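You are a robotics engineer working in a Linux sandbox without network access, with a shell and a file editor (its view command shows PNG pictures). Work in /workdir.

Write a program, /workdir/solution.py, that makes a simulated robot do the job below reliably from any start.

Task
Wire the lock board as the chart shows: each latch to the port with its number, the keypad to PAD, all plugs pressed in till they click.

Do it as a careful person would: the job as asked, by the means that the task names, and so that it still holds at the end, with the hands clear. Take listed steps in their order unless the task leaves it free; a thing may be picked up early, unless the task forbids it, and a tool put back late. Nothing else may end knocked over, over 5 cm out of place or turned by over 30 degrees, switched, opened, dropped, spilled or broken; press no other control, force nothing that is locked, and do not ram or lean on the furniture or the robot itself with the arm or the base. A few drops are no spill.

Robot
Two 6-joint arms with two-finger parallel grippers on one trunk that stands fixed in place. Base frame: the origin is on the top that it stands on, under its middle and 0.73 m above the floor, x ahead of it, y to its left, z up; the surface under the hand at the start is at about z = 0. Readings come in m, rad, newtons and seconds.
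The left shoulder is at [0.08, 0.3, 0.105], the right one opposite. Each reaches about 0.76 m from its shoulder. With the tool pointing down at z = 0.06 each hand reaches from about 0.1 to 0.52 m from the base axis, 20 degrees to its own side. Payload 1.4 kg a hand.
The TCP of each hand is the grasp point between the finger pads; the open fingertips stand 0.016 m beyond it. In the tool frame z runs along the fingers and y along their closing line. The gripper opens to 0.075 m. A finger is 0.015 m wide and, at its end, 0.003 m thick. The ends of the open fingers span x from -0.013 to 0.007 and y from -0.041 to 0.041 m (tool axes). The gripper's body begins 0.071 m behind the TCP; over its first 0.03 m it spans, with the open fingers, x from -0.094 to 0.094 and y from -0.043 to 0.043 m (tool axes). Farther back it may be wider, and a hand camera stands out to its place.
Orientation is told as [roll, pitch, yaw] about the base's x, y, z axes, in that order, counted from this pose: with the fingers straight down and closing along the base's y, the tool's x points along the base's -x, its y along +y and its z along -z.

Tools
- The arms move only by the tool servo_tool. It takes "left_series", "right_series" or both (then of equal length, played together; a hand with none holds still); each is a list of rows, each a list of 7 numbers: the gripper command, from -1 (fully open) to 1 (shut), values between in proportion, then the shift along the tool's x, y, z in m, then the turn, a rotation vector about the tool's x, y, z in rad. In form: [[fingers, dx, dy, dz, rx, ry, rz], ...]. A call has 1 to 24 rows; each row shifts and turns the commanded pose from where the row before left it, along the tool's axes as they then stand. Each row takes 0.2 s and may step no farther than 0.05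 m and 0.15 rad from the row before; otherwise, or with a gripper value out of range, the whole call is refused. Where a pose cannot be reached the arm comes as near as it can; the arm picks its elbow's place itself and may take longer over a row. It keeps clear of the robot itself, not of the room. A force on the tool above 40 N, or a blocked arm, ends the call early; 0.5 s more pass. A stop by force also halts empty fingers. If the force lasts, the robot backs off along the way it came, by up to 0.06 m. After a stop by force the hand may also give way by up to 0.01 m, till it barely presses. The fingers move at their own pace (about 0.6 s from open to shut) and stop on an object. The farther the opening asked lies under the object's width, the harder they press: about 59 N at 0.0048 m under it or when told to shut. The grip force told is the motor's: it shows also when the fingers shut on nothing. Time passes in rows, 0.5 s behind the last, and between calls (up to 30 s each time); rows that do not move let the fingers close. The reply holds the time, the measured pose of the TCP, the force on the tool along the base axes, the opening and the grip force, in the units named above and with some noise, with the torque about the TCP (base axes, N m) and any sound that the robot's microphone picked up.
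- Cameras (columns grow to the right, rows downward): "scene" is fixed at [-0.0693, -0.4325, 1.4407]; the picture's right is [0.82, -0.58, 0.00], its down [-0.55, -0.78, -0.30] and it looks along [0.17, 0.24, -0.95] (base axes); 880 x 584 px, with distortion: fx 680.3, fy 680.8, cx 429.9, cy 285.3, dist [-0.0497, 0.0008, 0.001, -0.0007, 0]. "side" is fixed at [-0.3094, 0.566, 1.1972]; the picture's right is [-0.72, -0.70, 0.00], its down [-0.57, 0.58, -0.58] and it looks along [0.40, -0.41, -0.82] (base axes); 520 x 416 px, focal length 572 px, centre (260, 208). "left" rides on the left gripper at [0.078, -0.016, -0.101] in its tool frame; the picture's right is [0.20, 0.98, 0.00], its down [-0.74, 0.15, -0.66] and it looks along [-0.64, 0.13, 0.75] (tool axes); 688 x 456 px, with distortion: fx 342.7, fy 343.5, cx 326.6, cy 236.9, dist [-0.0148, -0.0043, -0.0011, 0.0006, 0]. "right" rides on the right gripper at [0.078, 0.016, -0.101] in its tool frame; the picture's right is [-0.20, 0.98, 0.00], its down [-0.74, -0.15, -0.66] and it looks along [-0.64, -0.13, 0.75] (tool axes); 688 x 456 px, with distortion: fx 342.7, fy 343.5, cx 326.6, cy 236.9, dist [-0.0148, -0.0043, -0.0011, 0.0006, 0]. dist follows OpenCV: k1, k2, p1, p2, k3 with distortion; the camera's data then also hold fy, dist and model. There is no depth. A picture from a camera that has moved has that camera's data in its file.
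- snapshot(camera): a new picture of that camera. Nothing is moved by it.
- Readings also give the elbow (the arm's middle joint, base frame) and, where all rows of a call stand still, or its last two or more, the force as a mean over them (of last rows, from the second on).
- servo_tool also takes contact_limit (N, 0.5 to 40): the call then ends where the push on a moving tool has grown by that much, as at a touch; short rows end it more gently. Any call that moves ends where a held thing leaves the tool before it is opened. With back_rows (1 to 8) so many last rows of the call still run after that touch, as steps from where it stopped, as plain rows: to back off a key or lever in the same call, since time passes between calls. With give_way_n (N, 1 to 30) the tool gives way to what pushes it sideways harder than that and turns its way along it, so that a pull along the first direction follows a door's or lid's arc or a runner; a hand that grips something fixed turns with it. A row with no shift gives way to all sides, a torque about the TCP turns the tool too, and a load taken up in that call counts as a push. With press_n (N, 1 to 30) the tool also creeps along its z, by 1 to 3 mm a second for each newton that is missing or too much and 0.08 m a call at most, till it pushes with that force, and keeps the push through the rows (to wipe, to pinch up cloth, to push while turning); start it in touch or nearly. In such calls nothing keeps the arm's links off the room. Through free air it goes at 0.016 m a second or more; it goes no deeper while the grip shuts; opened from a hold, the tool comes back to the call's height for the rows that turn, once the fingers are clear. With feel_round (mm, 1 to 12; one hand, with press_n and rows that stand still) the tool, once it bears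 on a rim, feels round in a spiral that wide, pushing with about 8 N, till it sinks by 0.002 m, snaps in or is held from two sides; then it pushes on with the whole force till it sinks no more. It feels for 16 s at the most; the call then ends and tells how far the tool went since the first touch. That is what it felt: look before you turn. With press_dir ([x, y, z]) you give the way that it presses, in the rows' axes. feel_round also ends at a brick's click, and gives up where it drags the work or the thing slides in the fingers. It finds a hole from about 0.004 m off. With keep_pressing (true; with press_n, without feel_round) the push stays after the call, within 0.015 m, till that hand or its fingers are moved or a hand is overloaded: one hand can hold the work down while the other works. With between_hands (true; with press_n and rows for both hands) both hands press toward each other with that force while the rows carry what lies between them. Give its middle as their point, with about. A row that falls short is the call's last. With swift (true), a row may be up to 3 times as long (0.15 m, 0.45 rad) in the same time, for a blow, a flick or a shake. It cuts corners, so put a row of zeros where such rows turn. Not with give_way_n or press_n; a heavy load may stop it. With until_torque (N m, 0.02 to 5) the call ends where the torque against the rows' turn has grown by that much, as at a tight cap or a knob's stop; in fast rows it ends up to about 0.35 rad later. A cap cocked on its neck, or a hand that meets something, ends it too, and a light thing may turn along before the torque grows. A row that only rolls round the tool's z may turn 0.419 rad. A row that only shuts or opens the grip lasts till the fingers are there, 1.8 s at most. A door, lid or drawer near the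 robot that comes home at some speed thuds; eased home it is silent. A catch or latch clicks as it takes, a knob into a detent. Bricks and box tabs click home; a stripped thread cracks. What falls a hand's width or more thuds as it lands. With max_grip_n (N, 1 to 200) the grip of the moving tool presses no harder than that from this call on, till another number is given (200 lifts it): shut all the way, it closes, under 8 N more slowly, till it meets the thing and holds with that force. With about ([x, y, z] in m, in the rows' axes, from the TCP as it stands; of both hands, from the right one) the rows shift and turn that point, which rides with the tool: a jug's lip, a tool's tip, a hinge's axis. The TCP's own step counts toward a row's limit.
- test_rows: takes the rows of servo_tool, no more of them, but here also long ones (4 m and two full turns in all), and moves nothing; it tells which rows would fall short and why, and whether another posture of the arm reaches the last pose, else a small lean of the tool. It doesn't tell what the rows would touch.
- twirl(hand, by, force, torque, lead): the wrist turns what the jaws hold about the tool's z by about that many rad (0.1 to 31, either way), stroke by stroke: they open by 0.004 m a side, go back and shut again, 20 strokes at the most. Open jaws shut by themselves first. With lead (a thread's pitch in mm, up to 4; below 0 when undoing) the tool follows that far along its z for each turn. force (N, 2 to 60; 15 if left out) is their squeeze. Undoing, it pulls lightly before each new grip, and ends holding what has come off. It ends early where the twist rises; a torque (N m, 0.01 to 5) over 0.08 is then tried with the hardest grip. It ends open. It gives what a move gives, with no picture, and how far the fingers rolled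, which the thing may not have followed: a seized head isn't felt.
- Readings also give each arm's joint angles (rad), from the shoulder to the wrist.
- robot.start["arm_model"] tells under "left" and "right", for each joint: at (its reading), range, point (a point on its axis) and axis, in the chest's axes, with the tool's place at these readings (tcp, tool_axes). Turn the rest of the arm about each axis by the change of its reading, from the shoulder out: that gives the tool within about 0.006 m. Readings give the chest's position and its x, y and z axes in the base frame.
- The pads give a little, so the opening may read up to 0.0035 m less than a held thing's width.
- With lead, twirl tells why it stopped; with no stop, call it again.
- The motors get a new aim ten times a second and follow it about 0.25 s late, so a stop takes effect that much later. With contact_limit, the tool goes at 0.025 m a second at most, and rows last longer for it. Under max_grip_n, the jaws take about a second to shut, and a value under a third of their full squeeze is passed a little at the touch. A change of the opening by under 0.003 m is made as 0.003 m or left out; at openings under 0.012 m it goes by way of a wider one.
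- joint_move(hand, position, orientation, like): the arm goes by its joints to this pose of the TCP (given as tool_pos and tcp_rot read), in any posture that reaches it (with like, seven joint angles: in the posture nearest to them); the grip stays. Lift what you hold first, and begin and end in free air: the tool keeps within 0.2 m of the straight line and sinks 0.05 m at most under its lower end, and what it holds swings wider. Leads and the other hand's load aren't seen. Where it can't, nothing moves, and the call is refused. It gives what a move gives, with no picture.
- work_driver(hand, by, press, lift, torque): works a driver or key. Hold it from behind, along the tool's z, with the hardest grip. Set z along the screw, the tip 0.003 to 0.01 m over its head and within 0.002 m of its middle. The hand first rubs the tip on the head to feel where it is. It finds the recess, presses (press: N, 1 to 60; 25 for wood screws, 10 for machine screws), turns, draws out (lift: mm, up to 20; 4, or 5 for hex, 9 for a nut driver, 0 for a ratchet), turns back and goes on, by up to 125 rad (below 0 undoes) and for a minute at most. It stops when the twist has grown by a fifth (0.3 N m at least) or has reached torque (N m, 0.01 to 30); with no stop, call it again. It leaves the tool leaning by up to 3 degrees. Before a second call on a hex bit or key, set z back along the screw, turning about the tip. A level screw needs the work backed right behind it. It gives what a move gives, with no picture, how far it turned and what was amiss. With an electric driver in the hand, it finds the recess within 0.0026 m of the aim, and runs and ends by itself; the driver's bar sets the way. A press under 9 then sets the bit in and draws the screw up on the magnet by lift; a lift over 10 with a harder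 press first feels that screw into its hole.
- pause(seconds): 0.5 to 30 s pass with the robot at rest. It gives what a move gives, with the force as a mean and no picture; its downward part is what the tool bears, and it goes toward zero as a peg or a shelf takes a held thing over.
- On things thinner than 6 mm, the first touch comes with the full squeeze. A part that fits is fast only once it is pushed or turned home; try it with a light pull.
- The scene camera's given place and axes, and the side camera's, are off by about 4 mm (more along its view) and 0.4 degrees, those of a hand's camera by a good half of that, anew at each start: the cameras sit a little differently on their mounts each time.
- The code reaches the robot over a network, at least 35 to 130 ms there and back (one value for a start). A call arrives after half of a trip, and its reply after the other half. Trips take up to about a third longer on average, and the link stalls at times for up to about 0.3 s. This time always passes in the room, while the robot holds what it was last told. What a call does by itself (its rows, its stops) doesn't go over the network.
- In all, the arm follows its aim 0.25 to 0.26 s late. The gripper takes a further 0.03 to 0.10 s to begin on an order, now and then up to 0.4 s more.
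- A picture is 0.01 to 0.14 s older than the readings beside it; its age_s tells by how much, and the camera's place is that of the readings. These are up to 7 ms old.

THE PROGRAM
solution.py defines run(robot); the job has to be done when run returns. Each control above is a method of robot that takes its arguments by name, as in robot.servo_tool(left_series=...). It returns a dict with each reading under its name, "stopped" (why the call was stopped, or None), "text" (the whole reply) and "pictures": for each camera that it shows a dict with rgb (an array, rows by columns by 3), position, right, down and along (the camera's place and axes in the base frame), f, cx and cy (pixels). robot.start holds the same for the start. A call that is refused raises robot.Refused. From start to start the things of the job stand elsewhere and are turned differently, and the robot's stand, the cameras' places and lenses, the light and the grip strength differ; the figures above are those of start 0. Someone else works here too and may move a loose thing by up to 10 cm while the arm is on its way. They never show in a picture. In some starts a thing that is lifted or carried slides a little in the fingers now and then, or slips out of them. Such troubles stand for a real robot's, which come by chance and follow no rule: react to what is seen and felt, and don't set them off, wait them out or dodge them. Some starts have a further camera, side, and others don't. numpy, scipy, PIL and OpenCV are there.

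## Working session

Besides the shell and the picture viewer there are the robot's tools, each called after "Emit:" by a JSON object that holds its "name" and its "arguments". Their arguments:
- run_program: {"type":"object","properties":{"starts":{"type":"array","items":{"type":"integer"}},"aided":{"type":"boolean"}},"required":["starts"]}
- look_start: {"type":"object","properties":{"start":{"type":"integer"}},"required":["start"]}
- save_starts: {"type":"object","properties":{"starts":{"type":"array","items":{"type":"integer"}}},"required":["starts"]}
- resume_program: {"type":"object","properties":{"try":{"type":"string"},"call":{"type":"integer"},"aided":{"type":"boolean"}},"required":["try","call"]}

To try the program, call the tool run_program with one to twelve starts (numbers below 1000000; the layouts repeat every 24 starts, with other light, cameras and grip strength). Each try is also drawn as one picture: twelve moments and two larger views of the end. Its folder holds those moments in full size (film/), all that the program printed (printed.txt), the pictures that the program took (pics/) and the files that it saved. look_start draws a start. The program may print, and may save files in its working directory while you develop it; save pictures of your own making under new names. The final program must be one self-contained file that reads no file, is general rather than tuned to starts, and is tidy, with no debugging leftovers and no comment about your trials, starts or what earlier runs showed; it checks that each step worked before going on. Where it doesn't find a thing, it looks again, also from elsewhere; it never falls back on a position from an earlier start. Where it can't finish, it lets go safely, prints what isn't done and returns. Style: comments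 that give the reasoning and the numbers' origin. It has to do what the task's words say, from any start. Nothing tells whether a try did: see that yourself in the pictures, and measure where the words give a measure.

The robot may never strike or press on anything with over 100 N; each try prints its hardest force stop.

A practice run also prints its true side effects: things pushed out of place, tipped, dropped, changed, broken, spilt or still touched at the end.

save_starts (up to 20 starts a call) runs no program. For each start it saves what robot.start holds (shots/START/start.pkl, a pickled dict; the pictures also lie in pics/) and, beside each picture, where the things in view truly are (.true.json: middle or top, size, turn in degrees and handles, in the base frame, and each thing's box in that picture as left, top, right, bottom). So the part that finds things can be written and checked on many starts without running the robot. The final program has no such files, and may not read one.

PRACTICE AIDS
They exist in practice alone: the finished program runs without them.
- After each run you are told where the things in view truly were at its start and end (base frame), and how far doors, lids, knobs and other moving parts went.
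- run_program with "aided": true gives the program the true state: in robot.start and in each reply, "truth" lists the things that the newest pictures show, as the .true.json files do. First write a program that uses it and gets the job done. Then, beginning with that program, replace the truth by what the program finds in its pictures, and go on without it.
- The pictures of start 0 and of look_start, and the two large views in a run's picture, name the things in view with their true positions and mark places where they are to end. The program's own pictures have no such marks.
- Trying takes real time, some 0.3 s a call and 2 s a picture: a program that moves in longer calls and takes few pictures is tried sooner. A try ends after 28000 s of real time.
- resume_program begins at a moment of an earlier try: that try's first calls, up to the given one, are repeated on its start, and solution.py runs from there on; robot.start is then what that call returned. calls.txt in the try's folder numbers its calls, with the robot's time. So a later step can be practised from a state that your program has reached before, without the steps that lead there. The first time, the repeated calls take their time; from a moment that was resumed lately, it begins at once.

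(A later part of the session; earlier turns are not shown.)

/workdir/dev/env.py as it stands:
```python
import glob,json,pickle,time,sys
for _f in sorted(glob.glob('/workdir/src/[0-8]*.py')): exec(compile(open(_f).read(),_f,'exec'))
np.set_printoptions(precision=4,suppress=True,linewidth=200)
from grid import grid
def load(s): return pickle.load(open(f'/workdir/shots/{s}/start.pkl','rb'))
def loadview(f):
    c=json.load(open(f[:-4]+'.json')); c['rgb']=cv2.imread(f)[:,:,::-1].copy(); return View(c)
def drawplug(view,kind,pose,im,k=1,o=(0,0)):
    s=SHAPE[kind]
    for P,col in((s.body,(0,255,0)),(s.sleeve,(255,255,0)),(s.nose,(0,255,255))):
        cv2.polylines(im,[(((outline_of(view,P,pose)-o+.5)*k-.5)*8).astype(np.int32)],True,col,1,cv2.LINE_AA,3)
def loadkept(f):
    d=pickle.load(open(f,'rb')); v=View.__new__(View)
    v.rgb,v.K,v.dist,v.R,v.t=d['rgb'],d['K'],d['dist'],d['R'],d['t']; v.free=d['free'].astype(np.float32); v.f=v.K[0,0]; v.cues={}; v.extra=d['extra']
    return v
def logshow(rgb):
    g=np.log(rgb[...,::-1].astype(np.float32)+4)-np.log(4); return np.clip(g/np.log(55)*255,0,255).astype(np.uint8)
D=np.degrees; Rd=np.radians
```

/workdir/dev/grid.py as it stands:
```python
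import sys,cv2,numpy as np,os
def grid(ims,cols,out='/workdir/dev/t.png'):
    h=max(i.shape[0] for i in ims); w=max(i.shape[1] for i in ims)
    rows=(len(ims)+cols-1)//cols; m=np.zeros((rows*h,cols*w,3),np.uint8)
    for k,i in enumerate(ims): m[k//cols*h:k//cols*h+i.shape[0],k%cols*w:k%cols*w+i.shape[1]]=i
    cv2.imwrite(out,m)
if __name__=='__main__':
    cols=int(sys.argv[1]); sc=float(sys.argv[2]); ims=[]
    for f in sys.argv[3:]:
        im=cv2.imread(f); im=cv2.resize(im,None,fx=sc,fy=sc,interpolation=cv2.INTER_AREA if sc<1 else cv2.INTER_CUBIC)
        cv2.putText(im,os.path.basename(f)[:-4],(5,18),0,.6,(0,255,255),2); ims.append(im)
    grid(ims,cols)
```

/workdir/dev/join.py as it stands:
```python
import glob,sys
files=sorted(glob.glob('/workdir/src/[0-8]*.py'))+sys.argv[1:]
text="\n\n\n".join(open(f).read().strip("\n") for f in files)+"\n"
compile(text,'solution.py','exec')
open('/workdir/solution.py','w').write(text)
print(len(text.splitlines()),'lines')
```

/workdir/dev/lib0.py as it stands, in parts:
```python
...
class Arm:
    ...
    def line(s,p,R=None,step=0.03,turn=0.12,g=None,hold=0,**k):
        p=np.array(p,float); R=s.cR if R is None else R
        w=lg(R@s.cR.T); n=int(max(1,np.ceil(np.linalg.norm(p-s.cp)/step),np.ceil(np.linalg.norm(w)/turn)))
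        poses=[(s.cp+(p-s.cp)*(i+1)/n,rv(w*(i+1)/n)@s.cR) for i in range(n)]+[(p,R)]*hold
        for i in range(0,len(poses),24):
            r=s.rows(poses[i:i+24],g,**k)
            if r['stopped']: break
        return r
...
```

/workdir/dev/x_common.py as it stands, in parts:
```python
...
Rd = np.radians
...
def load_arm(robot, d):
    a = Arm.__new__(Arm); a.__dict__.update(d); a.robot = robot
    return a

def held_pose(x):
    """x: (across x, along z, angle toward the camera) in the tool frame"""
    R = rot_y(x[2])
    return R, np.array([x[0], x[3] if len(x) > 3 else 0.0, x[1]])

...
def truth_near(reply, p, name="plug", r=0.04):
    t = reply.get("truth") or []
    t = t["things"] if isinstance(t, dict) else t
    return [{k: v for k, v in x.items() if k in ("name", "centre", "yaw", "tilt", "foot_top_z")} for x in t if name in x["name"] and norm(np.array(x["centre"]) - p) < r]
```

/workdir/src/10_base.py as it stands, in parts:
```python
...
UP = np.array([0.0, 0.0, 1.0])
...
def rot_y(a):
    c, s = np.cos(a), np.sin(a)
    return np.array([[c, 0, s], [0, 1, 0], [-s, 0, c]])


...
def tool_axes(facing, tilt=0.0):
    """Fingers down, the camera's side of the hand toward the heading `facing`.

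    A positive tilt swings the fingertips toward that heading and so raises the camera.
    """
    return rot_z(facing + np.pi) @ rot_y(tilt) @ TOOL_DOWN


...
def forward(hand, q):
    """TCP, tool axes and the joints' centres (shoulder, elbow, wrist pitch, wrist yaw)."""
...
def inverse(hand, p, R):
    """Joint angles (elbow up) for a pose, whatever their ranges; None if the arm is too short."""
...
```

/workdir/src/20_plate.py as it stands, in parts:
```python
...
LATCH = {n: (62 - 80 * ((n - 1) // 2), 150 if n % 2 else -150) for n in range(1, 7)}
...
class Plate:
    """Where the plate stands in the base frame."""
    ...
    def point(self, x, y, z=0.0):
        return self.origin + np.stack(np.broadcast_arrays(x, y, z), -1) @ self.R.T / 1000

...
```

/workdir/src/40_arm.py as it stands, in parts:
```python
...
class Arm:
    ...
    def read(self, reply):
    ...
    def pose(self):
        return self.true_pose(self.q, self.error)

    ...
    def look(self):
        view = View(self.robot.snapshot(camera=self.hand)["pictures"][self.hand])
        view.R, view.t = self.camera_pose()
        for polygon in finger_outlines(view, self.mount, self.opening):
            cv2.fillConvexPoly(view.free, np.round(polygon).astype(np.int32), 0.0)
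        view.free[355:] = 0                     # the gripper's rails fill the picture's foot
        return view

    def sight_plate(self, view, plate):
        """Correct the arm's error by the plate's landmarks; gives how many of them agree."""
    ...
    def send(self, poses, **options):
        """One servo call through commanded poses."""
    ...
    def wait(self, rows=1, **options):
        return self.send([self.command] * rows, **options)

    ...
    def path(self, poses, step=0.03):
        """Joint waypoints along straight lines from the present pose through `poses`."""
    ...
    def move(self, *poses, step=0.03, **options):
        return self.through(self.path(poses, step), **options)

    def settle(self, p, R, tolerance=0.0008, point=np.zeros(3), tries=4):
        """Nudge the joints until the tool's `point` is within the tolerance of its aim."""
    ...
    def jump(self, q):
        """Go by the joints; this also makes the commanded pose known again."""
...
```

Emit:
{"name": "resume_program", "arguments": {"try": "014_start20", "call": 100, "aided": true}}

```text
start 20: the program ran to its end; ended at 175 s after 113 calls; force stops 0; side effects: none; picture: runs/015_start20/film.png
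truly, at the start (base frame, m): red lead middle [0.153, 0.327, 0.003]; red plug middle [0.149, 0.23, 0.007], turned 12.0 degrees; red plug middle [0.196, 0.24, 0.007], turned 12.0 degrees; red lead middle [0.23, -0.425, 0.003]; red plug middle [0.253, -0.331, 0.007], turned -180.0 degrees; red plug middle [0.206, -0.331, 0.007], turned 180.0 degrees; red lead middle [0.275, 0.352, 0.003]; red plug middle [0.289, 0.256, 0.007], turned 22.0 degrees; red plug middle [0.333, 0.275, 0.007], turned 22.0 degrees; red lead middle [0.296, -0.415, 0.003]; red plug middle [0.336, -0.327, 0.007], turned 170.0 degrees; red plug middle [0.288, -0.319, 0.007], turned 170.0 degrees; red lead middle [0.478, 0.37, 0.003]; red plug middle [0.432, 0.284, 0.007], turned -14.0 degrees; red plug middle [0.479, 0.273, 0.007], turned -14.0 degrees; red lead middle [0.505, -0.447, 0.004]
truly, at the end (base frame, m): red lead middle [0.153, 0.327, 0.003]; red plug middle [0.149, 0.23, 0.007], turned 12.0 degrees; red plug middle [0.196, 0.24, 0.007], turned 12.0 degrees; red lead middle [0.23, -0.425, 0.003]; red plug middle [0.253, -0.331, 0.007], turned -180.0 degrees; red plug middle [0.206, -0.331, 0.007], turned 180.0 degrees; red lead middle [0.275, 0.352, 0.003]; red plug middle [0.289, 0.256, 0.007], turned 22.0 degrees; red plug middle [0.333, 0.275, 0.007], turned 22.0 degrees; red lead middle [0.296, -0.415, 0.003]; red plug middle [0.336, -0.327, 0.007], turned 170.0 degrees; red plug middle [0.288, -0.319, 0.007], turned 170.0 degrees; red lead middle [0.376, 0.133, 0.112]; red plug middle [0.399, 0.176, 0.019], turned -14.0 degrees; red plug middle [0.39, 0.105, 0.032], turned -23.0 degrees; red lead middle [0.505, -0.447, 0.004]
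': [0.009, 0.054]}] [(0.163, [[0.389, 0.105, 0.053], [0.389, 0.105, 0.053], [0.367, 0.179, 0.036], [0.315, 0.168, 0.139]])]
marks 10
[{'name': 'red plug', 'centre': [0.381, 0.18, 0.019], 'yaw': -8.0, 'tilt': 34, 'foot_top_z': [-0.005, 0.043]}, {'name': 'red plug', 'centre': [0.389, 0.105, 0.032], 'yaw': -23.0, 'tilt': 2, 'foot_top_z': [0.009, 0.054]}] [(0.162, [[0.389, 0.105, 0.053], [0.389, 0.105, 0.053], [0.374, 0.193, 0.162], [0.348, 0.188, 0.131]])]
marks 16
[{'name': 'red plug', 'centre': [0.378, 0.183, 0.018], 'yaw': 0.0, 'tilt': 40, 'foot_top_z': [-0.004, 0.04]}, {'name': 'red plug', 'centre': [0.39, 0.105, 0.032], 'yaw': -23.0, 'tilt': 2, 'foot_top_z': [0.009, 0.054]}] [(0.159, [[0.389, 0.105, 0.053], [0.389, 0.105, 0.053], [0.348, 0.195, 0.156], [0.333, 0.191, 0.126]])]
marks 10
[{'name': 'red plug', 'centre': [0.379, 0.176, 0.019], 'yaw': -24.0, 'tilt': 51, 'foot_top_z': [-0.003, 0.041]}, {'name': 'red plug', 'centre': [0.39, 0.105, 0.032], 'yaw': -23.0, 'tilt': 2, 'foot_top_z': [0.009, 0.054]}] [(0.15, [[0.303, 0.111, 0.144], [0.389, 0.106, 0.053], [0.367, 0.165, 0.032], [0.295, 0.119, 0.125]])]
marks 16
[{'name': 'red plug', 'centre': [0.379, 0.176, 0.019], 'yaw': -24.0, 'tilt': 51, 'foot_top_z': [-0.003, 0.041]}, {'name': 'red plug', 'centre': [0.39, 0.105, 0.032], 'yaw': -23.0, 'tilt': 2, 'foot_top_z': [0.009, 0.054]}] [(0.15, [[0.303, 0.11, 0.144], [0.389, 0.106, 0.053], [0.367, 0.165, 0.032], [0.295, 0.119, 0.125]])]
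marks 8
[{'name': 'red plug', 'centre': [0.408, 0.172, 0.019], 'yaw': -3.0, 'tilt': 38, 'foot_top_z': [-0.005, 0.042]}, {'name': 'red plug', 'centre': [0.39, 0.105, 0.032], 'yaw': -23.0, 'tilt': 2, 'foot_top_z': [0.009, 0.054]}] [(0.157, [[0.468, 0.105, 0.134], [0.468, 0.105, 0.138], [0.412, 0.159, 0.036], [0.389, 0.106, 0.053]])]
False 6 [-1.5318  0.0904 -1.7358] [-0.9819 -0.8407 -0.7373]
False 6 [-0.4315  0.2522  1.2845] [0.433  0.3207 0.2477]
False 6 [-0.2083  0.1919 -2.6866] [-0.7818  2.4839 -2.1083]
False 6 [-1.3613 -1.0917 -1.578 ] [-0.5154 -0.2547 -0.6664]
False 6 [-1.7619  0.94   -2.9658] [ 0.4251 -0.0921  1.2026]
False 6 [-1.6528 -0.3579 -1.2114] [-0.4806 -0.8148  0.1302]
False 6 [-0.7303  0.608   0.1731] [ 1.5236 -0.4115  0.3761]
False 6 [0.6311 0.6522 1.6368] [0.6429 0.7398 0.5378]
False 6 [-0.2549 -1.2159  0.1697] [ 0.9962 -0.5669 -0.4511]
True 0 [-0.1864  0.0863  0.1034] [-0.1864  0.0863  0.1034]
False 6 [ 0.8667  2.1988 -1.6902] [ 0.1672  0.9191 -1.4304]
False 6 [-0.2572 -0.9329 -1.8865] [-1.7184 -0.1035 -1.781 ]
```

```bash
cd /workdir; head -12 runs/015_start20/printed.txt | cut -c1-420; python3 dev/grid.py 3 0.85 $(ls runs/015_start20/pics/*left.png | tail -12 | sed -n '1~2p')
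```

```text
marks 10
[{'name': 'red plug', 'centre': [0.379, 0.181, 0.019], 'yaw': -6.0, 'tilt': 37, 'foot_top_z': [-0.005, 0.042]}, {'name': 'red plug', 'centre': [0.389, 0.105, 0.032], 'yaw': -23.0, 'tilt': 2, 'foot_top_z': [0.009, 0.054]}] [(0.163, [[0.389, 0.105, 0.053], [0.389, 0.105, 0.053], [0.367, 0.179, 0.036], [0.315, 0.168, 0.139]])]
marks 10
[{'name': 'red plug', 'centre': [0.381, 0.18, 0.019], 'yaw': -8.0, 'tilt': 34, 'foot_top_z': [-0.005, 0.043]}, {'name': 'red plug', 'centre': [0.389, 0.105, 0.032], 'yaw': -23.0, 'tilt': 2, 'foot_top_z': [0.009, 0.054]}] [(0.162, [[0.389, 0.105, 0.053], [0.389, 0.105, 0.053], [0.374, 0.193, 0.162], [0.348, 0.188, 0.131]])]
marks 16
[{'name': 'red plug', 'centre': [0.378, 0.183, 0.018], 'yaw': 0.0, 'tilt': 40, 'foot_top_z': [-0.004, 0.04]}, {'name': 'red plug', 'centre': [0.39, 0.105, 0.032], 'yaw': -23.0, 'tilt': 2, 'foot_top_z': [0.009, 0.054]}] [(0.159, [[0.389, 0.105, 0.053], [0.389, 0.105, 0.053], [0.348, 0.195, 0.156], [0.333, 0.191, 0.126]])]
marks 10
[{'name': 'red plug', 'centre': [0.379, 0.176, 0.019], 'yaw': -24.0, 'tilt': 51, 'foot_top_z': [-0.003, 0.041]}, {'name': 'red plug', 'centre': [0.39, 0.105, 0.032], 'yaw': -23.0, 'tilt': 2, 'foot_top_z': [0.009, 0.054]}] [(0.15, [[0.303, 0.111, 0.144], [0.389, 0.106, 0.053], [0.367, 0.165, 0.032], [0.295, 0.119, 0.125]])]
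marks 16
[{'name': 'red plug', 'centre': [0.379, 0.176, 0.019], 'yaw': -24.0, 'tilt': 51, 'foot_top_z': [-0.003, 0.041]}, {'name': 'red plug', 'centre': [0.39, 0.105, 0.032], 'yaw': -23.0, 'tilt': 2, 'foot_top_z': [0.009, 0.054]}] [(0.15, [[0.303, 0.11, 0.144], [0.389, 0.106, 0.053], [0.367, 0.165, 0.032], [0.295, 0.119, 0.125]])]
marks 8
[{'name': 'red plug', 'centre': [0.408, 0.172, 0.019], 'yaw': -3.0, 'tilt': 38, 'foot_top_z': [-0.005, 0.042]}, {'name': 'red plug', 'centre': [0.39, 0.105, 0.032], 'yaw': -23.0, 'tilt': 2, 'foot_top_z': [0.009, 0.054]}] [(0.157, [[0.468, 0.105, 0.134], [0.468, 0.105, 0.138], [0.412, 0.159, 0.036], [0.389, 0.106, 0.053]])]
```

View /workdir/dev/t.png

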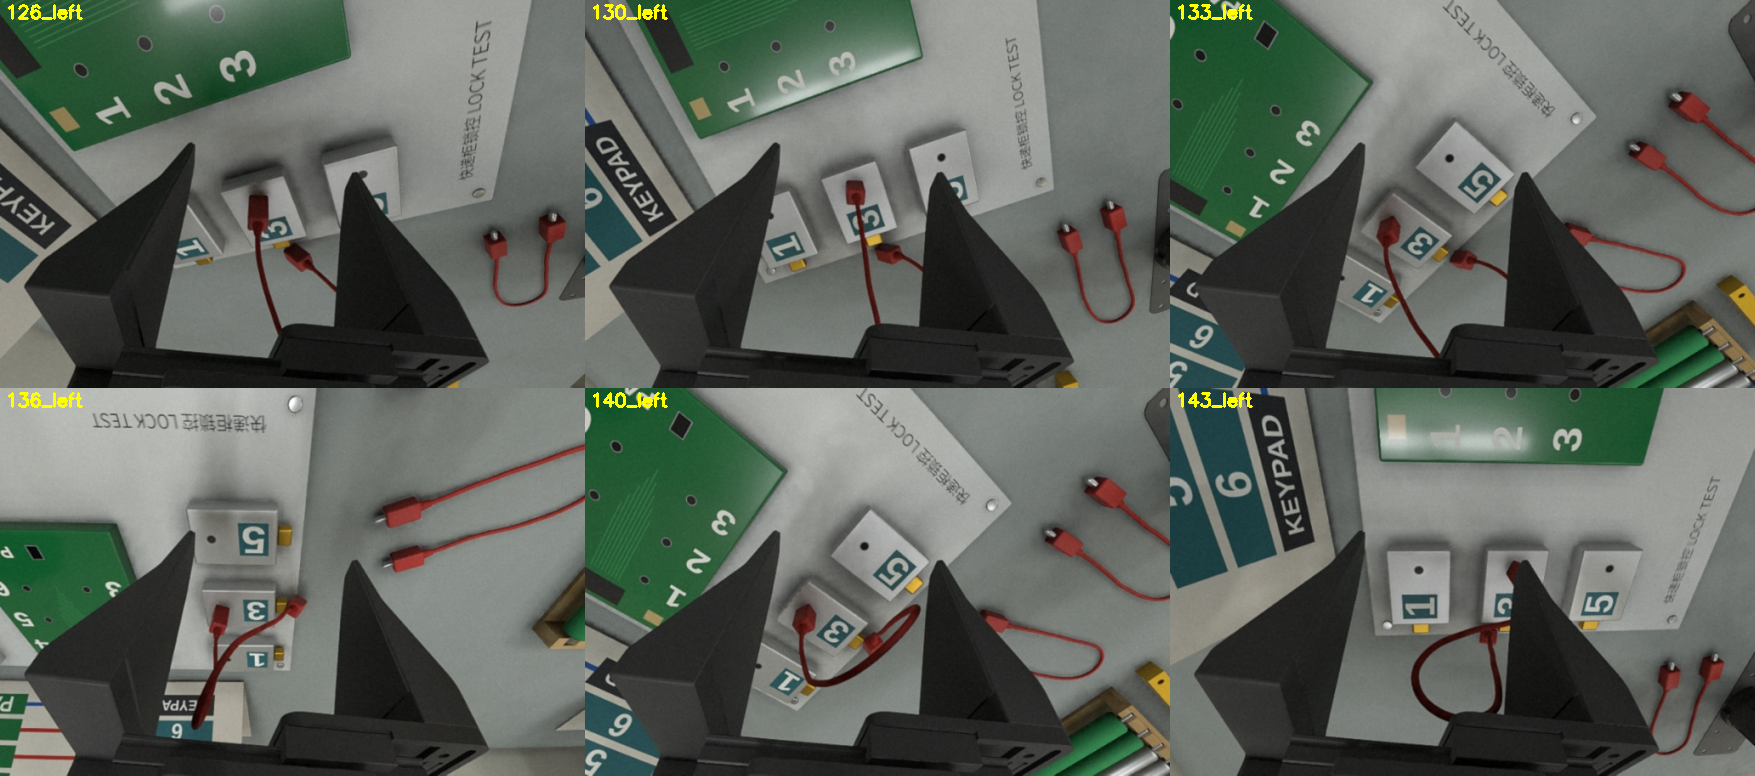

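```bash
cd /workdir; python3 - <<'EOF'
import sys; sys.path.insert(0,'/workdir/dev')
from env import *
import matplotlib; matplotlib.use('Agg'); import matplotlib.pyplot as plt
log=np.array(pickle.load(open('/workdir/runs/015_start20/log.pkl','rb')))*1000
fig,ax=plt.subplots(2,3,figsize=(15,8))
for a,j in zip(ax.ravel(),(0,1,3,4,5,6)):
    pull=log[:,1,j]-log[:,0,j]; mv=log[:,2,j]-log[:,0,j]
    k=np.abs(pull)<35
    a.plot(pull[k],mv[k],'.'); a.set_title(f'joint {j}'); a.grid()
plt.tight_layout(); plt.savefig('/workdir/dev/t.png',dpi=80)
EOF
```

```text
Traceback (most recent call last):
  File "<stdin>", line 3, in <module>
ModuleNotFoundError: No module named 'matplotlib'
```

View /workdir/dev/t.png

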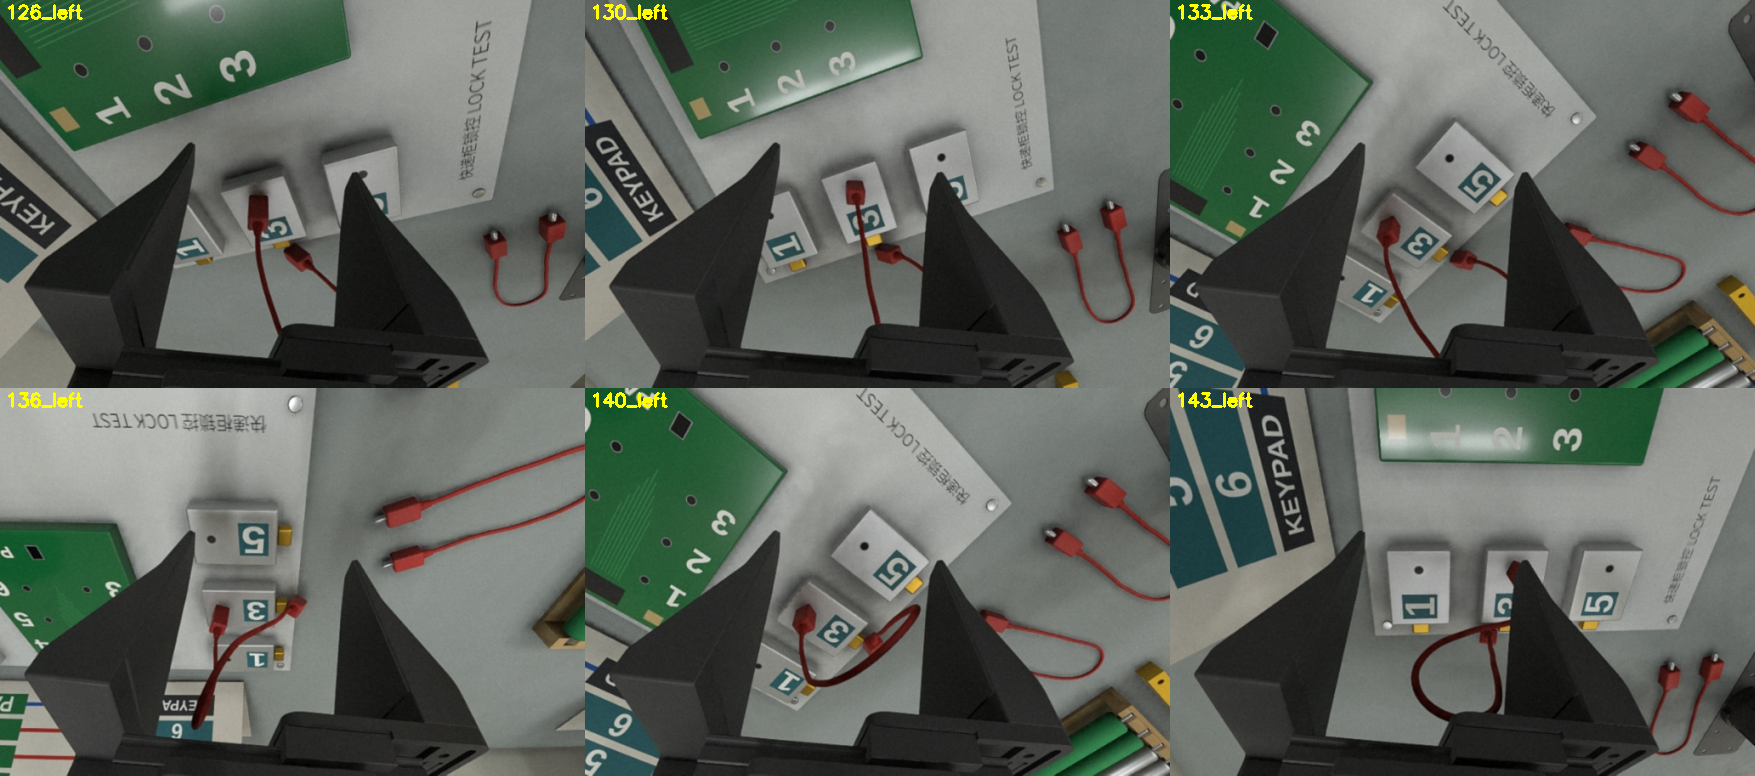

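```bash
cd /workdir; cat >> dev/env.py <<'EOF'
def scatter(x,y,title='',lim=None,size=(420,300),cols=None):
    im=np.full((size[1],size[0],3),255,np.uint8)
    x0,x1,y0,y1=lim or (min(x),max(x),min(y),max(y))
    P=lambda a,b:(int((a-x0)/(x1-x0)*size[0]),int((y1-b)/(y1-y0)*size[1]))
    st=lambda r:10**np.floor(np.log10(r/2.01))/2*(1 if r/10**np.floor(np.log10(r/2.01))<8 else 2)
    for a in np.arange(np.ceil(x0/st(x1-x0)),x1/st(x1-x0))*st(x1-x0): cv2.line(im,P(a,y0),P(a,y1),(150,)*3 if abs(a)<1e-9 else (225,)*3); cv2.putText(im,f'{a:g}',(P(a,0)[0]+1,size[1]-3),0,.35,(0,0,0))
    for b in np.arange(np.ceil(y0/st(y1-y0)),y1/st(y1-y0))*st(y1-y0): cv2.line(im,P(x0,b),P(x1,b),(150,)*3 if abs(b)<1e-9 else (225,)*3); cv2.putText(im,f'{b:g}',(2,P(0,b)[1]-2),0,.35,(0,0,0))
    for i,(a,b) in enumerate(zip(x,y)): cv2.circle(im,P(a,b),2,cols[i] if cols else (200,0,0),-1)
    cv2.putText(im,title,(40,15),0,.5,(0,0,200)); cv2.rectangle(im,(0,0),(size[0]-1,size[1]-1),(0,0,0)); return im
EOF
python3 - <<'EOF'
import sys; sys.path.insert(0,'/workdir/dev')
from env import *
log=np.array(pickle.load(open('/workdir/runs/015_start20/log.pkl','rb')))*1000
ims=[]
for j in (0,1,3,4,5,6):
    ims.append(scatter(log[:,1,j]-log[:,0,j],log[:,2,j]-log[:,0,j],f'joint {j}',(-30,30,-15,15)))
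grid(ims,3)
EOF
```

```text
(no output)
```

View /workdir/dev/t.png

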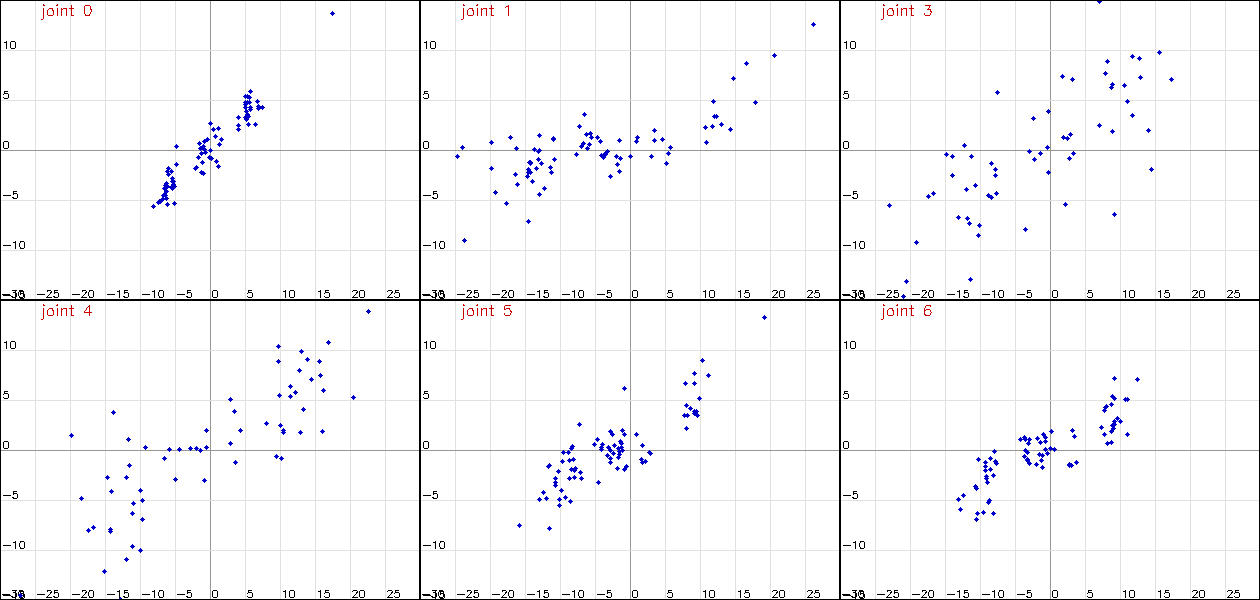

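```bash
cd /workdir; python3 - <<'EOF'
import sys; sys.path.insert(0,'/workdir/dev')
from env import *
np.set_printoptions(precision=1,suppress=True,linewidth=200,sign=' ',floatmode='fixed')
log=np.array(pickle.load(open('/workdir/runs/015_start20/log.pkl','rb')))
J=[0,1,3,4,5,6]
for k in range(16,40):
    q0,c,q1=log[k]
    f=lambda v:' '.join(f'{a:6.1f}' for a in v)
    pc,Rc,_=forward('left',c); p0,R0,_=forward('left',q0); p1,R1,_=forward('left',q1); pl=forward('left',log[k-1][1])[0]
    print(k,'dc',f((c-log[k-1][1])[J]*1000),'| mv',f((q1-q0)[J]*1000),'| rest',f((c-q1)[J]*1000),'| dpc',f((pc-pl)*1000),'dp',f((p1-p0)*1000))
EOF
```

```text
16 dc  -51.3  105.8 -202.8   -9.6    0.1 -387.0 | mv  -49.2   85.6 -179.9  -11.0    0.2 -388.5 | rest   -4.9   21.6  -20.8   -1.0   -8.6   -5.2 | dpc   38.4   -5.9    7.6 dp   34.3   -3.7   10.3
17 dc    0.0   -1.0   55.4  -40.3   -0.0   16.0 | mv   -1.4    9.5   36.7  -39.4   -2.8    5.0 | rest   -3.4   11.2   -2.1   -1.9   -5.8    5.7 | dpc   -2.2    1.7  -13.5 dp    0.6   -0.4  -13.2
18 dc    2.3   -6.0  -12.6   18.0   14.4  -14.4 | mv   -2.2   -1.4   -0.5    1.8    4.1   -5.0 | rest    1.1    6.5  -14.2   14.3    4.5   -3.7 | dpc   -0.2    2.3    5.7 dp    0.8    1.6    0.7
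19 dc    5.9   -3.0   -8.6    6.3  -12.8   12.8 | mv    4.2    0.9   -5.5    5.3   -2.0    5.1 | rest    2.7    2.6  -17.4   15.3   -6.3    4.0 | dpc   -2.4   -4.4    3.5 dp   -1.3   -1.8    1.0
20 dc   -1.8   -1.5   -3.1   -7.1    3.2  -12.8 | mv   -1.1    1.3  -13.2    2.7    0.3   -5.3 | rest    2.1   -0.2   -7.3    5.5   -3.4   -3.5 | dpc    2.5   -0.3    1.4 dp    2.1   -1.1    2.8
21 dc   -0.9  -11.1   23.0  -15.1    1.6   12.8 | mv   -1.6   -1.8    9.7   -6.9   -1.9    2.5 | rest    2.8   -9.5    6.0   -2.7    0.0    6.7 | dpc   -0.3    1.0   -1.1 dp   -0.1    0.6   -1.7
22 dc    2.7    4.8   -2.8   16.0    8.0   -3.2 | mv    3.3    1.2    7.0    4.1    4.4    1.4 | rest    2.2   -5.9   -3.8    9.2    3.6    2.2 | dpc   -2.5    2.6   -1.3 dp   -2.5    1.3   -2.3
23 dc   -7.2    2.4   -8.4    1.2  -12.8   -1.6 | mv   -5.3   -0.5    0.5    2.0   -4.7    0.1 | rest    0.3   -3.0  -12.7    8.5   -4.5    0.5 | dpc    1.8   -0.4    1.1 dp    0.6    1.5    0.1
24 dc  -37.6   29.2  -62.4  -94.1  -58.0 -529.1 | mv  -34.0   12.5  -58.8  -81.3  -55.3 -520.2 | rest   -3.2   13.6  -16.3   -4.4   -7.2   -8.4 | dpc   23.3    2.1    4.3 dp   20.1    2.9   10.4
25 dc    9.0   -1.3   55.8  -40.5   -0.0   -0.0 | mv    5.8    3.4   33.5  -35.5    2.5   -0.9 | rest   -0.0    9.0    6.0   -9.4   -9.7   -7.6 | dpc   -5.3   -0.9  -13.6 dp   -1.0   -2.0   -9.9
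26 dc   -8.1  -21.6   -3.5    5.0   -1.7    4.0 | mv   -5.6   -1.4    1.1    0.0   -1.5   -0.6 | rest   -2.5  -11.3    1.4   -4.4   -9.9   -3.0 | dpc    2.6    2.0   10.2 dp    1.3    1.9    0.3
27 dc    1.8   -1.7   -9.1    2.5    4.9    2.0 | mv    0.1   -0.1   -2.6    0.1    0.5    1.5 | rest   -0.8  -12.8   -5.2   -2.1   -5.6   -2.5 | dpc    1.3   -1.1    3.1 dp    0.5   -0.4    0.7
28 dc    0.9   -1.6    2.8    1.2    2.4    1.0 | mv   -0.0   -2.3    3.1   -3.0   -0.6   -0.4 | rest    0.1  -12.1   -5.5    2.2   -2.6   -1.1 | dpc   -0.7    0.6   -0.1 dp    0.0   -0.1    0.2
29 dc    0.5    6.4   -2.8    9.3    1.2    0.5 | mv    2.0    1.6   -1.4    5.4    0.9    0.1 | rest   -1.4   -7.3   -7.0    6.1   -2.2   -0.7 | dpc   -1.4    1.2   -2.2 dp   -1.3    0.1   -0.4
30 dc    0.2    3.2   -1.4  -16.0    0.6    0.3 | mv   -0.4   -0.6   -4.7  -10.1    0.1   -0.3 | rest   -0.9   -3.6   -3.6    0.2   -1.7   -0.1 | dpc    3.2   -2.7   -0.8 dp    2.9   -2.2    1.6
31 dc    0.1    1.6   12.6   16.0    0.3    0.1 | mv    0.8   -0.7    6.5    6.0   -0.5    0.1 | rest   -1.6   -1.3    2.5   10.2   -0.9   -0.1 | dpc   -5.4    4.5   -4.2 dp   -2.6    1.6   -1.5
32 dc   73.9  244.4 -463.3  342.5   69.1  729.4 | mv   69.3  214.4 -426.4  327.5   62.1  720.1 | rest    3.1   28.7  -34.4   25.3    6.0    9.2 | dpc    4.8  -49.3    7.0 dp    3.3  -46.7   11.6
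33 dc   -9.0  -16.6   85.1   -2.6  -16.0   -0.0 | mv   -1.8    3.4   49.4   13.9   -5.6    2.9 | rest   -4.1    8.7    1.3    8.8   -4.5    6.3 | dpc  -10.1   11.9  -13.2 dp   -9.5    9.1  -13.9
34 dc    2.3  -21.6  -12.6  -18.0   14.4  -14.4 | mv   -1.8    1.4  -12.9    0.3    5.1   -6.3 | rest   -0.1  -14.4    1.6   -9.5    4.8   -1.8 | dpc    6.2   -4.0   12.8 dp    2.8   -0.3    2.5
35 dc    5.9   -4.8   11.2   -1.5  -12.8   12.8 | mv    4.0   -4.3    9.1   -6.4   -2.0    1.6 | rest    1.7  -14.9    3.7   -4.7   -6.0    9.5 | dpc   -4.3   -2.8   -0.6 dp   -1.6   -1.6   -0.3
36 dc   -7.2    7.2  -11.2   17.5    3.2    3.1 | mv   -2.1   -0.4    5.8    8.0    1.8    7.1 | rest   -3.4   -7.3  -13.3    4.9   -4.6    5.5 | dpc    1.2    4.4   -0.5 dp   -1.1    2.9   -1.2
37 dc    1.8    3.6   -7.7  -16.0   -3.2  -15.9 | mv    0.7   -0.5  -14.7   -9.7   -1.8   -6.4 | rest   -2.2   -3.2   -6.3   -1.5   -6.0   -4.0 | dpc    2.4   -4.2    0.3 dp    3.2   -4.0    3.8
38 dc    0.9    1.8   18.9   16.0    3.2   12.8 | mv    0.1   -0.8   16.2    7.1   -0.0    0.8 | rest   -1.5   -0.6   -3.7    7.5   -2.7    8.0 | dpc   -5.1    5.1   -5.5 dp   -3.6    3.4   -3.6
39 dc    0.5   11.4  -11.2   -4.0    1.6    1.6 | mv   -1.3    2.3  -16.1    3.9   -0.0    3.1 | rest    0.3    8.5    1.2   -0.4   -1.1    6.5 | dpc    2.1   -1.9   -2.5 dp    2.1   -1.2    2.9
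```

```bash
cd /workdir; cat > dev/x7.py <<'EOF'
def run(robot):
    arm = Arm(robot, "left")
    arm.jump(inverse("left", np.array([0.38, 0.1, 0.08]), tool_axes(Rd(-150), Rd(-15))))
    J = [0, 1, 3, 4, 5, 6]
    f = lambda v: ' '.join(f'{a:6.1f}' for a in v)
    last = [arm.q.copy(), inverse("left", *arm.command)]
    def rep(name):
        c = inverse("left", *arm.command)
        print(f"{name:8s} dc", f((c - last[1])[J] * 1000), "| mv", f((arm.q - last[0])[J] * 1000), "| rest", f((c - arm.q)[J] * 1000), "| dp", f((forward("left", arm.q)[0] - forward("left", last[0])[0]) * 1000))
        last[:] = arm.q.copy(), c
    for k in range(4):
        arm.read(robot.pause(seconds=0.5)); rep("pause")
    for k in range(5):
        arm.wait(1); rep("wait")
    for j in (3, 4, 0):
        for d in (4, 4, 4, 4, 4, -4, -4, -4, -4, -4, -4, -4):
            c = inverse("left", *arm.command); c[j] += d / 1000
            arm.send([forward("left", c)[:2]]); rep(f"j{j}")
        arm.read(robot.pause(seconds=0.5)); rep("pause")
EOF
python3 dev/join.py dev/x_common.py dev/x7.py
```

```text
867 lines
```

Emit:
{"name": "run_program", "arguments": {"starts": [20]}}

```text
start 20: the program ran to its end; ended at 42 s after 49 calls; force stops 0; side effects: none; picture: runs/016_start20/film.png
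truly, at the start (base frame, m): red lead middle [0.153, 0.327, 0.003]; red plug middle [0.149, 0.23, 0.007], turned 12.0 degrees; red plug middle [0.196, 0.24, 0.007], turned 12.0 degrees; red lead middle [0.23, -0.425, 0.003]; red plug middle [0.253, -0.331, 0.007], turned -180.0 degrees; red plug middle [0.206, -0.331, 0.007], turned 180.0 degrees; red lead middle [0.275, 0.352, 0.003]; red plug middle [0.289, 0.256, 0.007], turned 22.0 degrees; red plug middle [0.333, 0.275, 0.007], turned 22.0 degrees; red lead middle [0.296, -0.415, 0.003]; red plug middle [0.336, -0.327, 0.007], turned 170.0 degrees; red plug middle [0.288, -0.319, 0.007], turned 170.0 degrees; red lead middle [0.478, 0.37, 0.003]; red plug middle [0.432, 0.284, 0.007], turned -14.0 degrees; red plug middle [0.479, 0.273, 0.007], turned -14.0 degrees; red lead middle [0.505, -0.447, 0.004]
truly, at the end (base frame, m): red lead middle [0.153, 0.327, 0.003]; red plug middle [0.149, 0.23, 0.007], turned 12.0 degrees; red plug middle [0.196, 0.24, 0.007], turned 12.0 degrees; red lead middle [0.23, -0.425, 0.003]; red plug middle [0.253, -0.331, 0.007], turned -180.0 degrees; red plug middle [0.206, -0.331, 0.007], turned 180.0 degrees; red lead middle [0.275, 0.352, 0.003]; red plug middle [0.289, 0.256, 0.007], turned 22.0 degrees; red plug middle [0.333, 0.275, 0.007], turned 22.0 degrees; red lead middle [0.296, -0.415, 0.003]; red plug middle [0.336, -0.327, 0.007], turned 170.0 degrees; red plug middle [0.288, -0.319, 0.007], turned 170.0 degrees; red lead middle [0.478, 0.37, 0.003]; red plug middle [0.432, 0.284, 0.007], turned -14.0 degrees; red plug middle [0.479, 0.273, 0.007], turned -14.0 degrees; red lead middle [0.505, -0.447, 0.004]
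.4    3.2 | dp    0.2    0.2    0.1
pause    dc    0.0    0.0    0.0    0.0    0.0    0.0 | mv   -0.1    0.3   -0.8    0.5   -0.0   -0.1 | rest   -0.8  -10.0    0.5  -12.3    2.4    3.4 | dp    0.1   -0.0    0.1
j0       dc    4.0    0.0    0.0    0.0    0.0    0.0 | mv    2.6   -1.5    2.1   -1.6   -0.5   -0.6 | rest    0.6   -8.5   -1.6  -10.7    2.9    4.0 | dp   -0.7   -0.8    0.0
j0       dc    4.0    0.0    0.0    0.0    0.0    0.0 | mv    1.2    0.3   -0.4    0.4    0.1    1.2 | rest    3.5   -8.7   -1.2  -11.0    2.8    2.8 | dp   -0.2   -0.4   -0.0
j0       dc    4.0    0.0    0.0    0.0    0.0    0.0 | mv    3.5   -0.1   -0.3   -0.4   -0.4    0.4 | rest    3.9   -8.7   -1.0  -10.6    3.2    2.4 | dp   -0.6   -1.3    0.1
j0       dc    4.0    0.0    0.0    0.0    0.0    0.0 | mv    4.0    0.5   -1.5    1.5    0.2   -1.8 | rest    3.9   -9.2    0.5  -12.1    2.9    4.3 | dp   -0.8   -1.2    0.2
j0       dc    4.0   -0.0    0.0    0.0    0.0    0.0 | mv    2.9    0.4    0.2   -0.6   -1.1    1.9 | rest    5.0   -9.6    0.3  -11.5    4.1    2.4 | dp   -0.6   -1.2   -0.2
j0       dc   -4.0    0.0    0.0   -0.0    0.0    0.0 | mv   -2.1   -0.6   -0.4    1.6    0.4   -0.9 | rest    3.1   -9.0    0.7  -13.1    3.7    3.3 | dp    0.2    0.9    0.3
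j0       dc   -4.0   -0.0    0.0    0.0    0.0    0.0 | mv   -0.3   -1.2    2.1   -2.4    0.4    3.3 | rest   -0.6   -7.8   -1.4  -10.7    3.4    0.0 | dp    0.2    0.0   -0.1
j0       dc   -4.0   -0.0    0.0   -0.0    0.0   -0.0 | mv   -2.4    0.7   -1.4    0.8   -1.1   -1.4 | rest   -2.2   -8.5   -0.0  -11.6    4.4    1.4 | dp    0.5    0.6    0.1
j0       dc   -4.0   -0.0    0.0    0.0    0.0    0.0 | mv   -2.4    0.2   -1.1    0.7    1.1    1.5 | rest   -3.8   -8.7    1.0  -12.3    3.3   -0.1 | dp    0.7    0.8    0.2
j0       dc   -4.0    0.0    0.0   -0.0    0.0    0.0 | mv   -4.9    0.8    0.1   -0.8   -1.1   -1.9 | rest   -2.9   -9.5    1.0  -11.5    4.5    1.7 | dp    1.0    1.4   -0.3
j0       dc   -4.0   -0.0    0.0    0.0    0.0    0.0 | mv   -3.6   -0.5    0.4   -0.2    0.9    0.3 | rest   -3.2   -9.0    0.6  -11.3    3.5    1.5 | dp    0.8    1.3    0.1
j0       dc   -4.0    0.0    0.0   -0.0    0.0    0.0 | mv   -5.2    0.7   -0.6    0.4   -0.9   -0.1 | rest   -2.1   -9.7    1.2  -11.6    4.4    1.5 | dp    1.0    1.5   -0.1
pause    dc    0.0    0.0    0.0    0.0    0.0    0.0 | mv    0.0    0.0    0.0    0.0    0.0    0.0 | rest   -2.1   -9.7    1.2  -11.6    4.4    1.5 | dp    0.0    0.0    0.0
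```

```bash
cd /workdir; head -24 runs/016_start20/printed.txt
```

```text
pause    dc    0.0    0.0    0.0    0.0    0.0    0.0 | mv    0.1   -2.4    0.6    0.0   -1.0   -0.3 | rest   -1.6  -19.8   11.3   -8.8    8.6    9.8 | dp   -0.2   -0.1    0.7
pause    dc    0.0    0.0    0.0    0.0    0.0    0.0 | mv   -0.2   -0.2    0.3   -0.1   -0.0   -0.2 | rest   -1.4  -19.5   11.0   -8.7    8.7   10.0 | dp   -0.0    0.1   -0.0
pause    dc    0.0    0.0    0.0    0.0    0.0    0.0 | mv    0.0    0.0    0.0    0.0    0.0    0.0 | rest   -1.4  -19.5   11.0   -8.7    8.7   10.0 | dp    0.0    0.0    0.0
pause    dc    0.0    0.0    0.0    0.0    0.0    0.0 | mv    0.0    0.0    0.0    0.0    0.0    0.0 | rest   -1.4  -19.5   11.0   -8.7    8.7   10.0 | dp    0.0    0.0    0.0
wait     dc    0.0    0.0    0.0    0.0    0.0    0.0 | mv   -0.1   -0.5    0.8   -0.2   -0.0   -0.1 | rest   -1.3  -19.0   10.2   -8.4    8.7   10.1 | dp   -0.1    0.1   -0.0
wait     dc    0.0    0.0    0.0    0.0    0.0    0.0 | mv    0.0   -0.0   -0.3    0.4    0.0    0.0 | rest   -1.3  -19.0   10.6   -8.8    8.7   10.1 | dp    0.0    0.0    0.1
wait     dc    0.0    0.0    0.0    0.0    0.0    0.0 | mv    0.0    0.0    0.0    0.0    0.0    0.0 | rest   -1.3  -19.0   10.6   -8.8    8.7   10.1 | dp    0.0    0.0    0.0
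wait     dc    0.0    0.0    0.0    0.0    0.0    0.0 | mv   -0.2   -0.2    0.3   -0.1   -0.0   -0.2 | rest   -1.1  -18.7   10.3   -8.6    8.7   10.3 | dp    0.0    0.1    0.0
wait     dc    0.0    0.0    0.0    0.0    0.0    0.0 | mv    0.0    0.0    0.0    0.0    0.0    0.0 | rest   -1.1  -18.7   10.3   -8.6    8.7   10.3 | dp    0.0    0.0    0.0
j3       dc    0.0    0.0    4.0    0.0    0.0    0.0 | mv    0.7   -2.9    9.2   -3.5    1.5    1.3 | rest   -1.8  -15.8    5.1   -5.2    7.2    9.0 | dp   -1.3    0.8   -1.3
j3       dc    0.0    0.0    4.0    0.0    0.0    0.0 | mv    0.4    0.9   -1.3    1.7    3.0   -1.2 | rest   -2.2  -16.8   10.4   -6.9    4.1   10.2 | dp    0.1    0.4   -0.0
j3       dc    0.0   -0.0    4.0   -0.0    0.0    0.0 | mv   -0.1   -4.4   11.3   -1.4    0.7    1.0 | rest   -2.0  -12.4    3.1   -5.5    3.4    9.2 | dp   -2.1    1.5   -1.3
j3       dc    0.0    0.0    4.0    0.0    0.0    0.0 | mv   -0.4   -3.9   10.6   -4.9   -1.3   -0.0 | rest   -1.6   -8.5   -3.5   -0.5    4.7    9.2 | dp   -1.4    0.8   -1.3
j3       dc   -0.0   -0.0    4.0    0.0    0.0    0.0 | mv   -1.8    2.2   -1.1    2.7   -0.3    1.0 | rest    0.1  -10.7    1.6   -3.2    5.0    8.2 | dp    0.0    0.7   -0.5
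j3       dc    0.0   -0.0   -4.0   -0.0    0.0    0.0 | mv    1.1   -0.7    1.0   -1.9    1.4    0.8 | rest   -1.0  -10.0   -3.4   -1.3    3.6    7.5 | dp    0.1   -0.3   -0.0
j3       dc    0.0   -0.0   -4.0   -0.0    0.0    0.0 | mv   -0.1    0.3   -0.8    0.5   -0.0   -0.1 | rest   -0.8  -10.2   -6.6   -1.7    3.6    7.6 | dp    0.1    0.0    0.1
j3       dc    0.0   -0.0   -4.0    0.0    0.0    0.0 | mv   -0.7   -0.5   -8.4   -0.7   -0.7    0.2 | rest   -0.1   -9.7   -2.2   -1.1    4.3    7.4 | dp    2.2   -1.2    2.3
j3       dc    0.0   -0.0   -4.0    0.0    0.0    0.0 | mv    1.3    0.7   -1.4    1.0    0.1    1.3 | rest   -1.4  -10.5   -4.8   -2.1    4.2    6.2 | dp   -0.1   -0.5    0.1
j3       dc    0.0    0.0   -4.0    0.0    0.0    0.0 | mv   -0.5   -1.0   -5.2   -1.7    0.3   -0.2 | rest   -0.9   -9.4   -3.6   -0.4    3.9    6.4 | dp    1.7   -0.8    1.7
j3       dc    0.0   -0.0   -4.0    0.0    0.0    0.0 | mv   -0.5    0.3   -1.3    0.8   -0.1   -0.5 | rest   -0.4   -9.8   -6.4   -1.2    4.0    6.9 | dp    0.2    0.1    0.2
j3       dc    0.0   -0.0   -4.0    0.0    0.0    0.0 | mv   -1.0   -1.0   -7.6    0.6   -0.9    1.1 | rest    0.6   -8.8   -2.7   -1.8    4.9    5.8 | dp    1.8   -0.9    2.3
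pause    dc    0.0    0.0    0.0    0.0    0.0    0.0 | mv    1.5    0.7   -0.2    0.3    0.4   -0.3 | rest   -0.9   -9.5   -2.5   -2.1    4.5    6.1 | dp   -0.3   -0.4   -0.2
j4       dc    0.0   -0.0    0.0    4.0    0.0    0.0 | mv    0.7   -2.7    3.4   -3.4    0.9    0.1 | rest   -1.7   -6.8   -6.0    5.3    3.6    5.9 | dp   -0.1   -0.1    0.1
j4       dc    0.0    0.0    0.0    4.0    0.0    0.0 | mv   -1.6    2.4   -2.3    2.3   -1.0   -1.0 | rest   -0.1   -9.3   -3.7    7.0    4.6    6.9 | dp    0.2    0.4   -0.3
```

```bash
cd /workdir; sed -n 23,36p runs/016_start20/printed.txt | cut -c1-9,54-
```

```text
j4        | mv    0.7   -2.7    3.4   -3.4    0.9    0.1 | rest   -1.7   -6.8   -6.0    5.3    3.6    5.9 | dp   -0.1   -0.1    0.1
j4        | mv   -1.6    2.4   -2.3    2.3   -1.0   -1.0 | rest   -0.1   -9.3   -3.7    7.0    4.6    6.9 | dp    0.2    0.4   -0.3
j4        | mv    0.6    0.0   -0.9    1.0    0.1    0.6 | rest   -0.7   -9.3   -2.8   10.1    4.5    6.3 | dp   -0.1   -0.2    0.2
j4        | mv    0.1    1.0   -1.1    6.6    1.2    1.5 | rest   -0.8  -10.3   -1.7    7.5    3.3    4.8 | dp   -1.0    0.8   -0.1
j4        | mv   -0.1   -1.9    1.9   -1.8   -1.0   -0.5 | rest   -0.7   -8.4   -3.6   13.3    4.3    5.3 | dp   -0.1   -0.1    0.2
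j4        | mv    0.1    1.9   -1.9    1.8    1.0    0.5 | rest   -0.8  -10.3   -1.7    7.5    3.3    4.8 | dp    0.1    0.1   -0.2
j4        | mv   -0.4   -1.7    2.1   -2.2   -1.0   -0.8 | rest   -0.3   -8.5   -3.8    5.7    4.3    5.6 | dp    0.0   -0.0    0.1
j4        | mv    1.0    0.6   -0.8    0.5    0.1    1.1 | rest   -1.4   -9.1   -3.0    1.3    4.2    4.6 | dp   -0.1   -0.4   -0.0
j4        | mv    0.2   -0.2   -1.6   -3.3    1.8    1.0 | rest   -1.6   -8.9   -1.4    0.6    2.4    3.6 | dp    1.2   -0.5    0.5
j4        | mv   -0.6    1.1   -1.2    0.9   -1.8   -0.4 | rest   -1.0  -10.0   -0.2   -4.3    4.2    3.9 | dp   -0.0   -0.1   -0.1
j4        | mv   -0.1    0.3   -0.5    0.1   -0.0   -0.1 | rest   -0.9  -10.4    0.3   -8.4    4.2    4.1 | dp    0.1   -0.0   -0.0
j4        | mv    0.1   -0.6    0.5   -0.6    1.9    0.9 | rest   -0.9   -9.7   -0.3  -11.8    2.4    3.2 | dp    0.2    0.2    0.1
pause     | mv   -0.1    0.3   -0.8    0.5   -0.0   -0.1 | rest   -0.8  -10.0    0.5  -12.3    2.4    3.4 | dp    0.1   -0.0    0.1
j0        | mv    2.6   -1.5    2.1   -1.6   -0.5   -0.6 | rest    0.6   -8.5   -1.6  -10.7    2.9    4.0 | dp   -0.7   -0.8    0.0
```

```bash
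cd /workdir; cat > dev/x8.py <<'EOF'
def run(robot):
    st = pickle.load(open("/workdir/runs/012_start20/s4.pkl", "rb"))
    arm = load_arm(robot, st["arm"]); plate = Plate(*st["plate"][0][:2], st["plate"][1]); arm.error[10] -= 0.002
    g = np.array([-0.0047, 0.0172, Rd(16), 0])
    Rp, c = held_pose(g)
    tip = c + Rp[:, 2] * 0.021
    hole = plate.point(*LATCH[3])
    def rep(name, look=False):
        p, Rt = arm.pose
        tr = truth_near(robot.snapshot(camera="left"), p + Rt @ c + [0.013, 0, 0], r=0.02) if look else []
        txt = [l for l in arm.reply["text"].splitlines() if not l.startswith(("right", "chest", "left_", "time_s", "left joints"))]
        print(f"{name:14s} t={arm.reply['time_s']} tip", ((p + Rt @ tip - hole) * 1000).round(1), "F", arm.force, [(t['centre'], t['tilt']) for t in tr], txt)
    def over(dx, dy, da, db=0):
        R = rot_y(Rd(db)) @ tool_axes(Rd(-115), -g[2] + Rd(da))
        arm.jump(arm.q)
        p, Rt = arm.pose
        arm.move((p + [0, 0, 0.012], Rt), (hole + [dx / 1000, dy / 1000, 0.006] - R @ tip, R))
        arm.move((hole + [dx / 1000, dy / 1000, 0.003] - R @ tip, R))
        v = arm.look(); arm.sight_plate(v, plate)
        arm.settle(hole + [dx / 1000, dy / 1000, 0.003] - R @ tip, R, point=tip, tries=2, tolerance=0.0012)
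        print("---", dx, dy, da, db); rep("over")
        return (arm.pose[1].T @ -UP).tolist()
    for dx, dy in ((1.5, 0), (0, -2), (-2.5, 0), (0, 3)):
        d = over(dx, dy, 0)
        arm.wait(6, press_n=7, press_dir=d); rep("press 7")
    for dx, dy in ((3, 0), (-2, -3)):
        d = over(dx, dy, 0)
        arm.wait(2, press_n=10, press_dir=d, feel_round=4); rep("feel 10", True)
    for da in (-9, 9, 5):
        d = over(0, 0, da)
        arm.wait(2, press_n=22, press_dir=d, feel_round=4); rep("feel 22", True)
        if "heard" in arm.reply: break
    arm.jump(arm.q); rep("rest")
    for k in range(8):
        p, R = arm.command
        arm.send([(p + [0, 0, 0.003], R)] * 3); rep("pull")
EOF
python3 dev/join.py dev/x_common.py dev/x8.py
```

```text
884 lines
```

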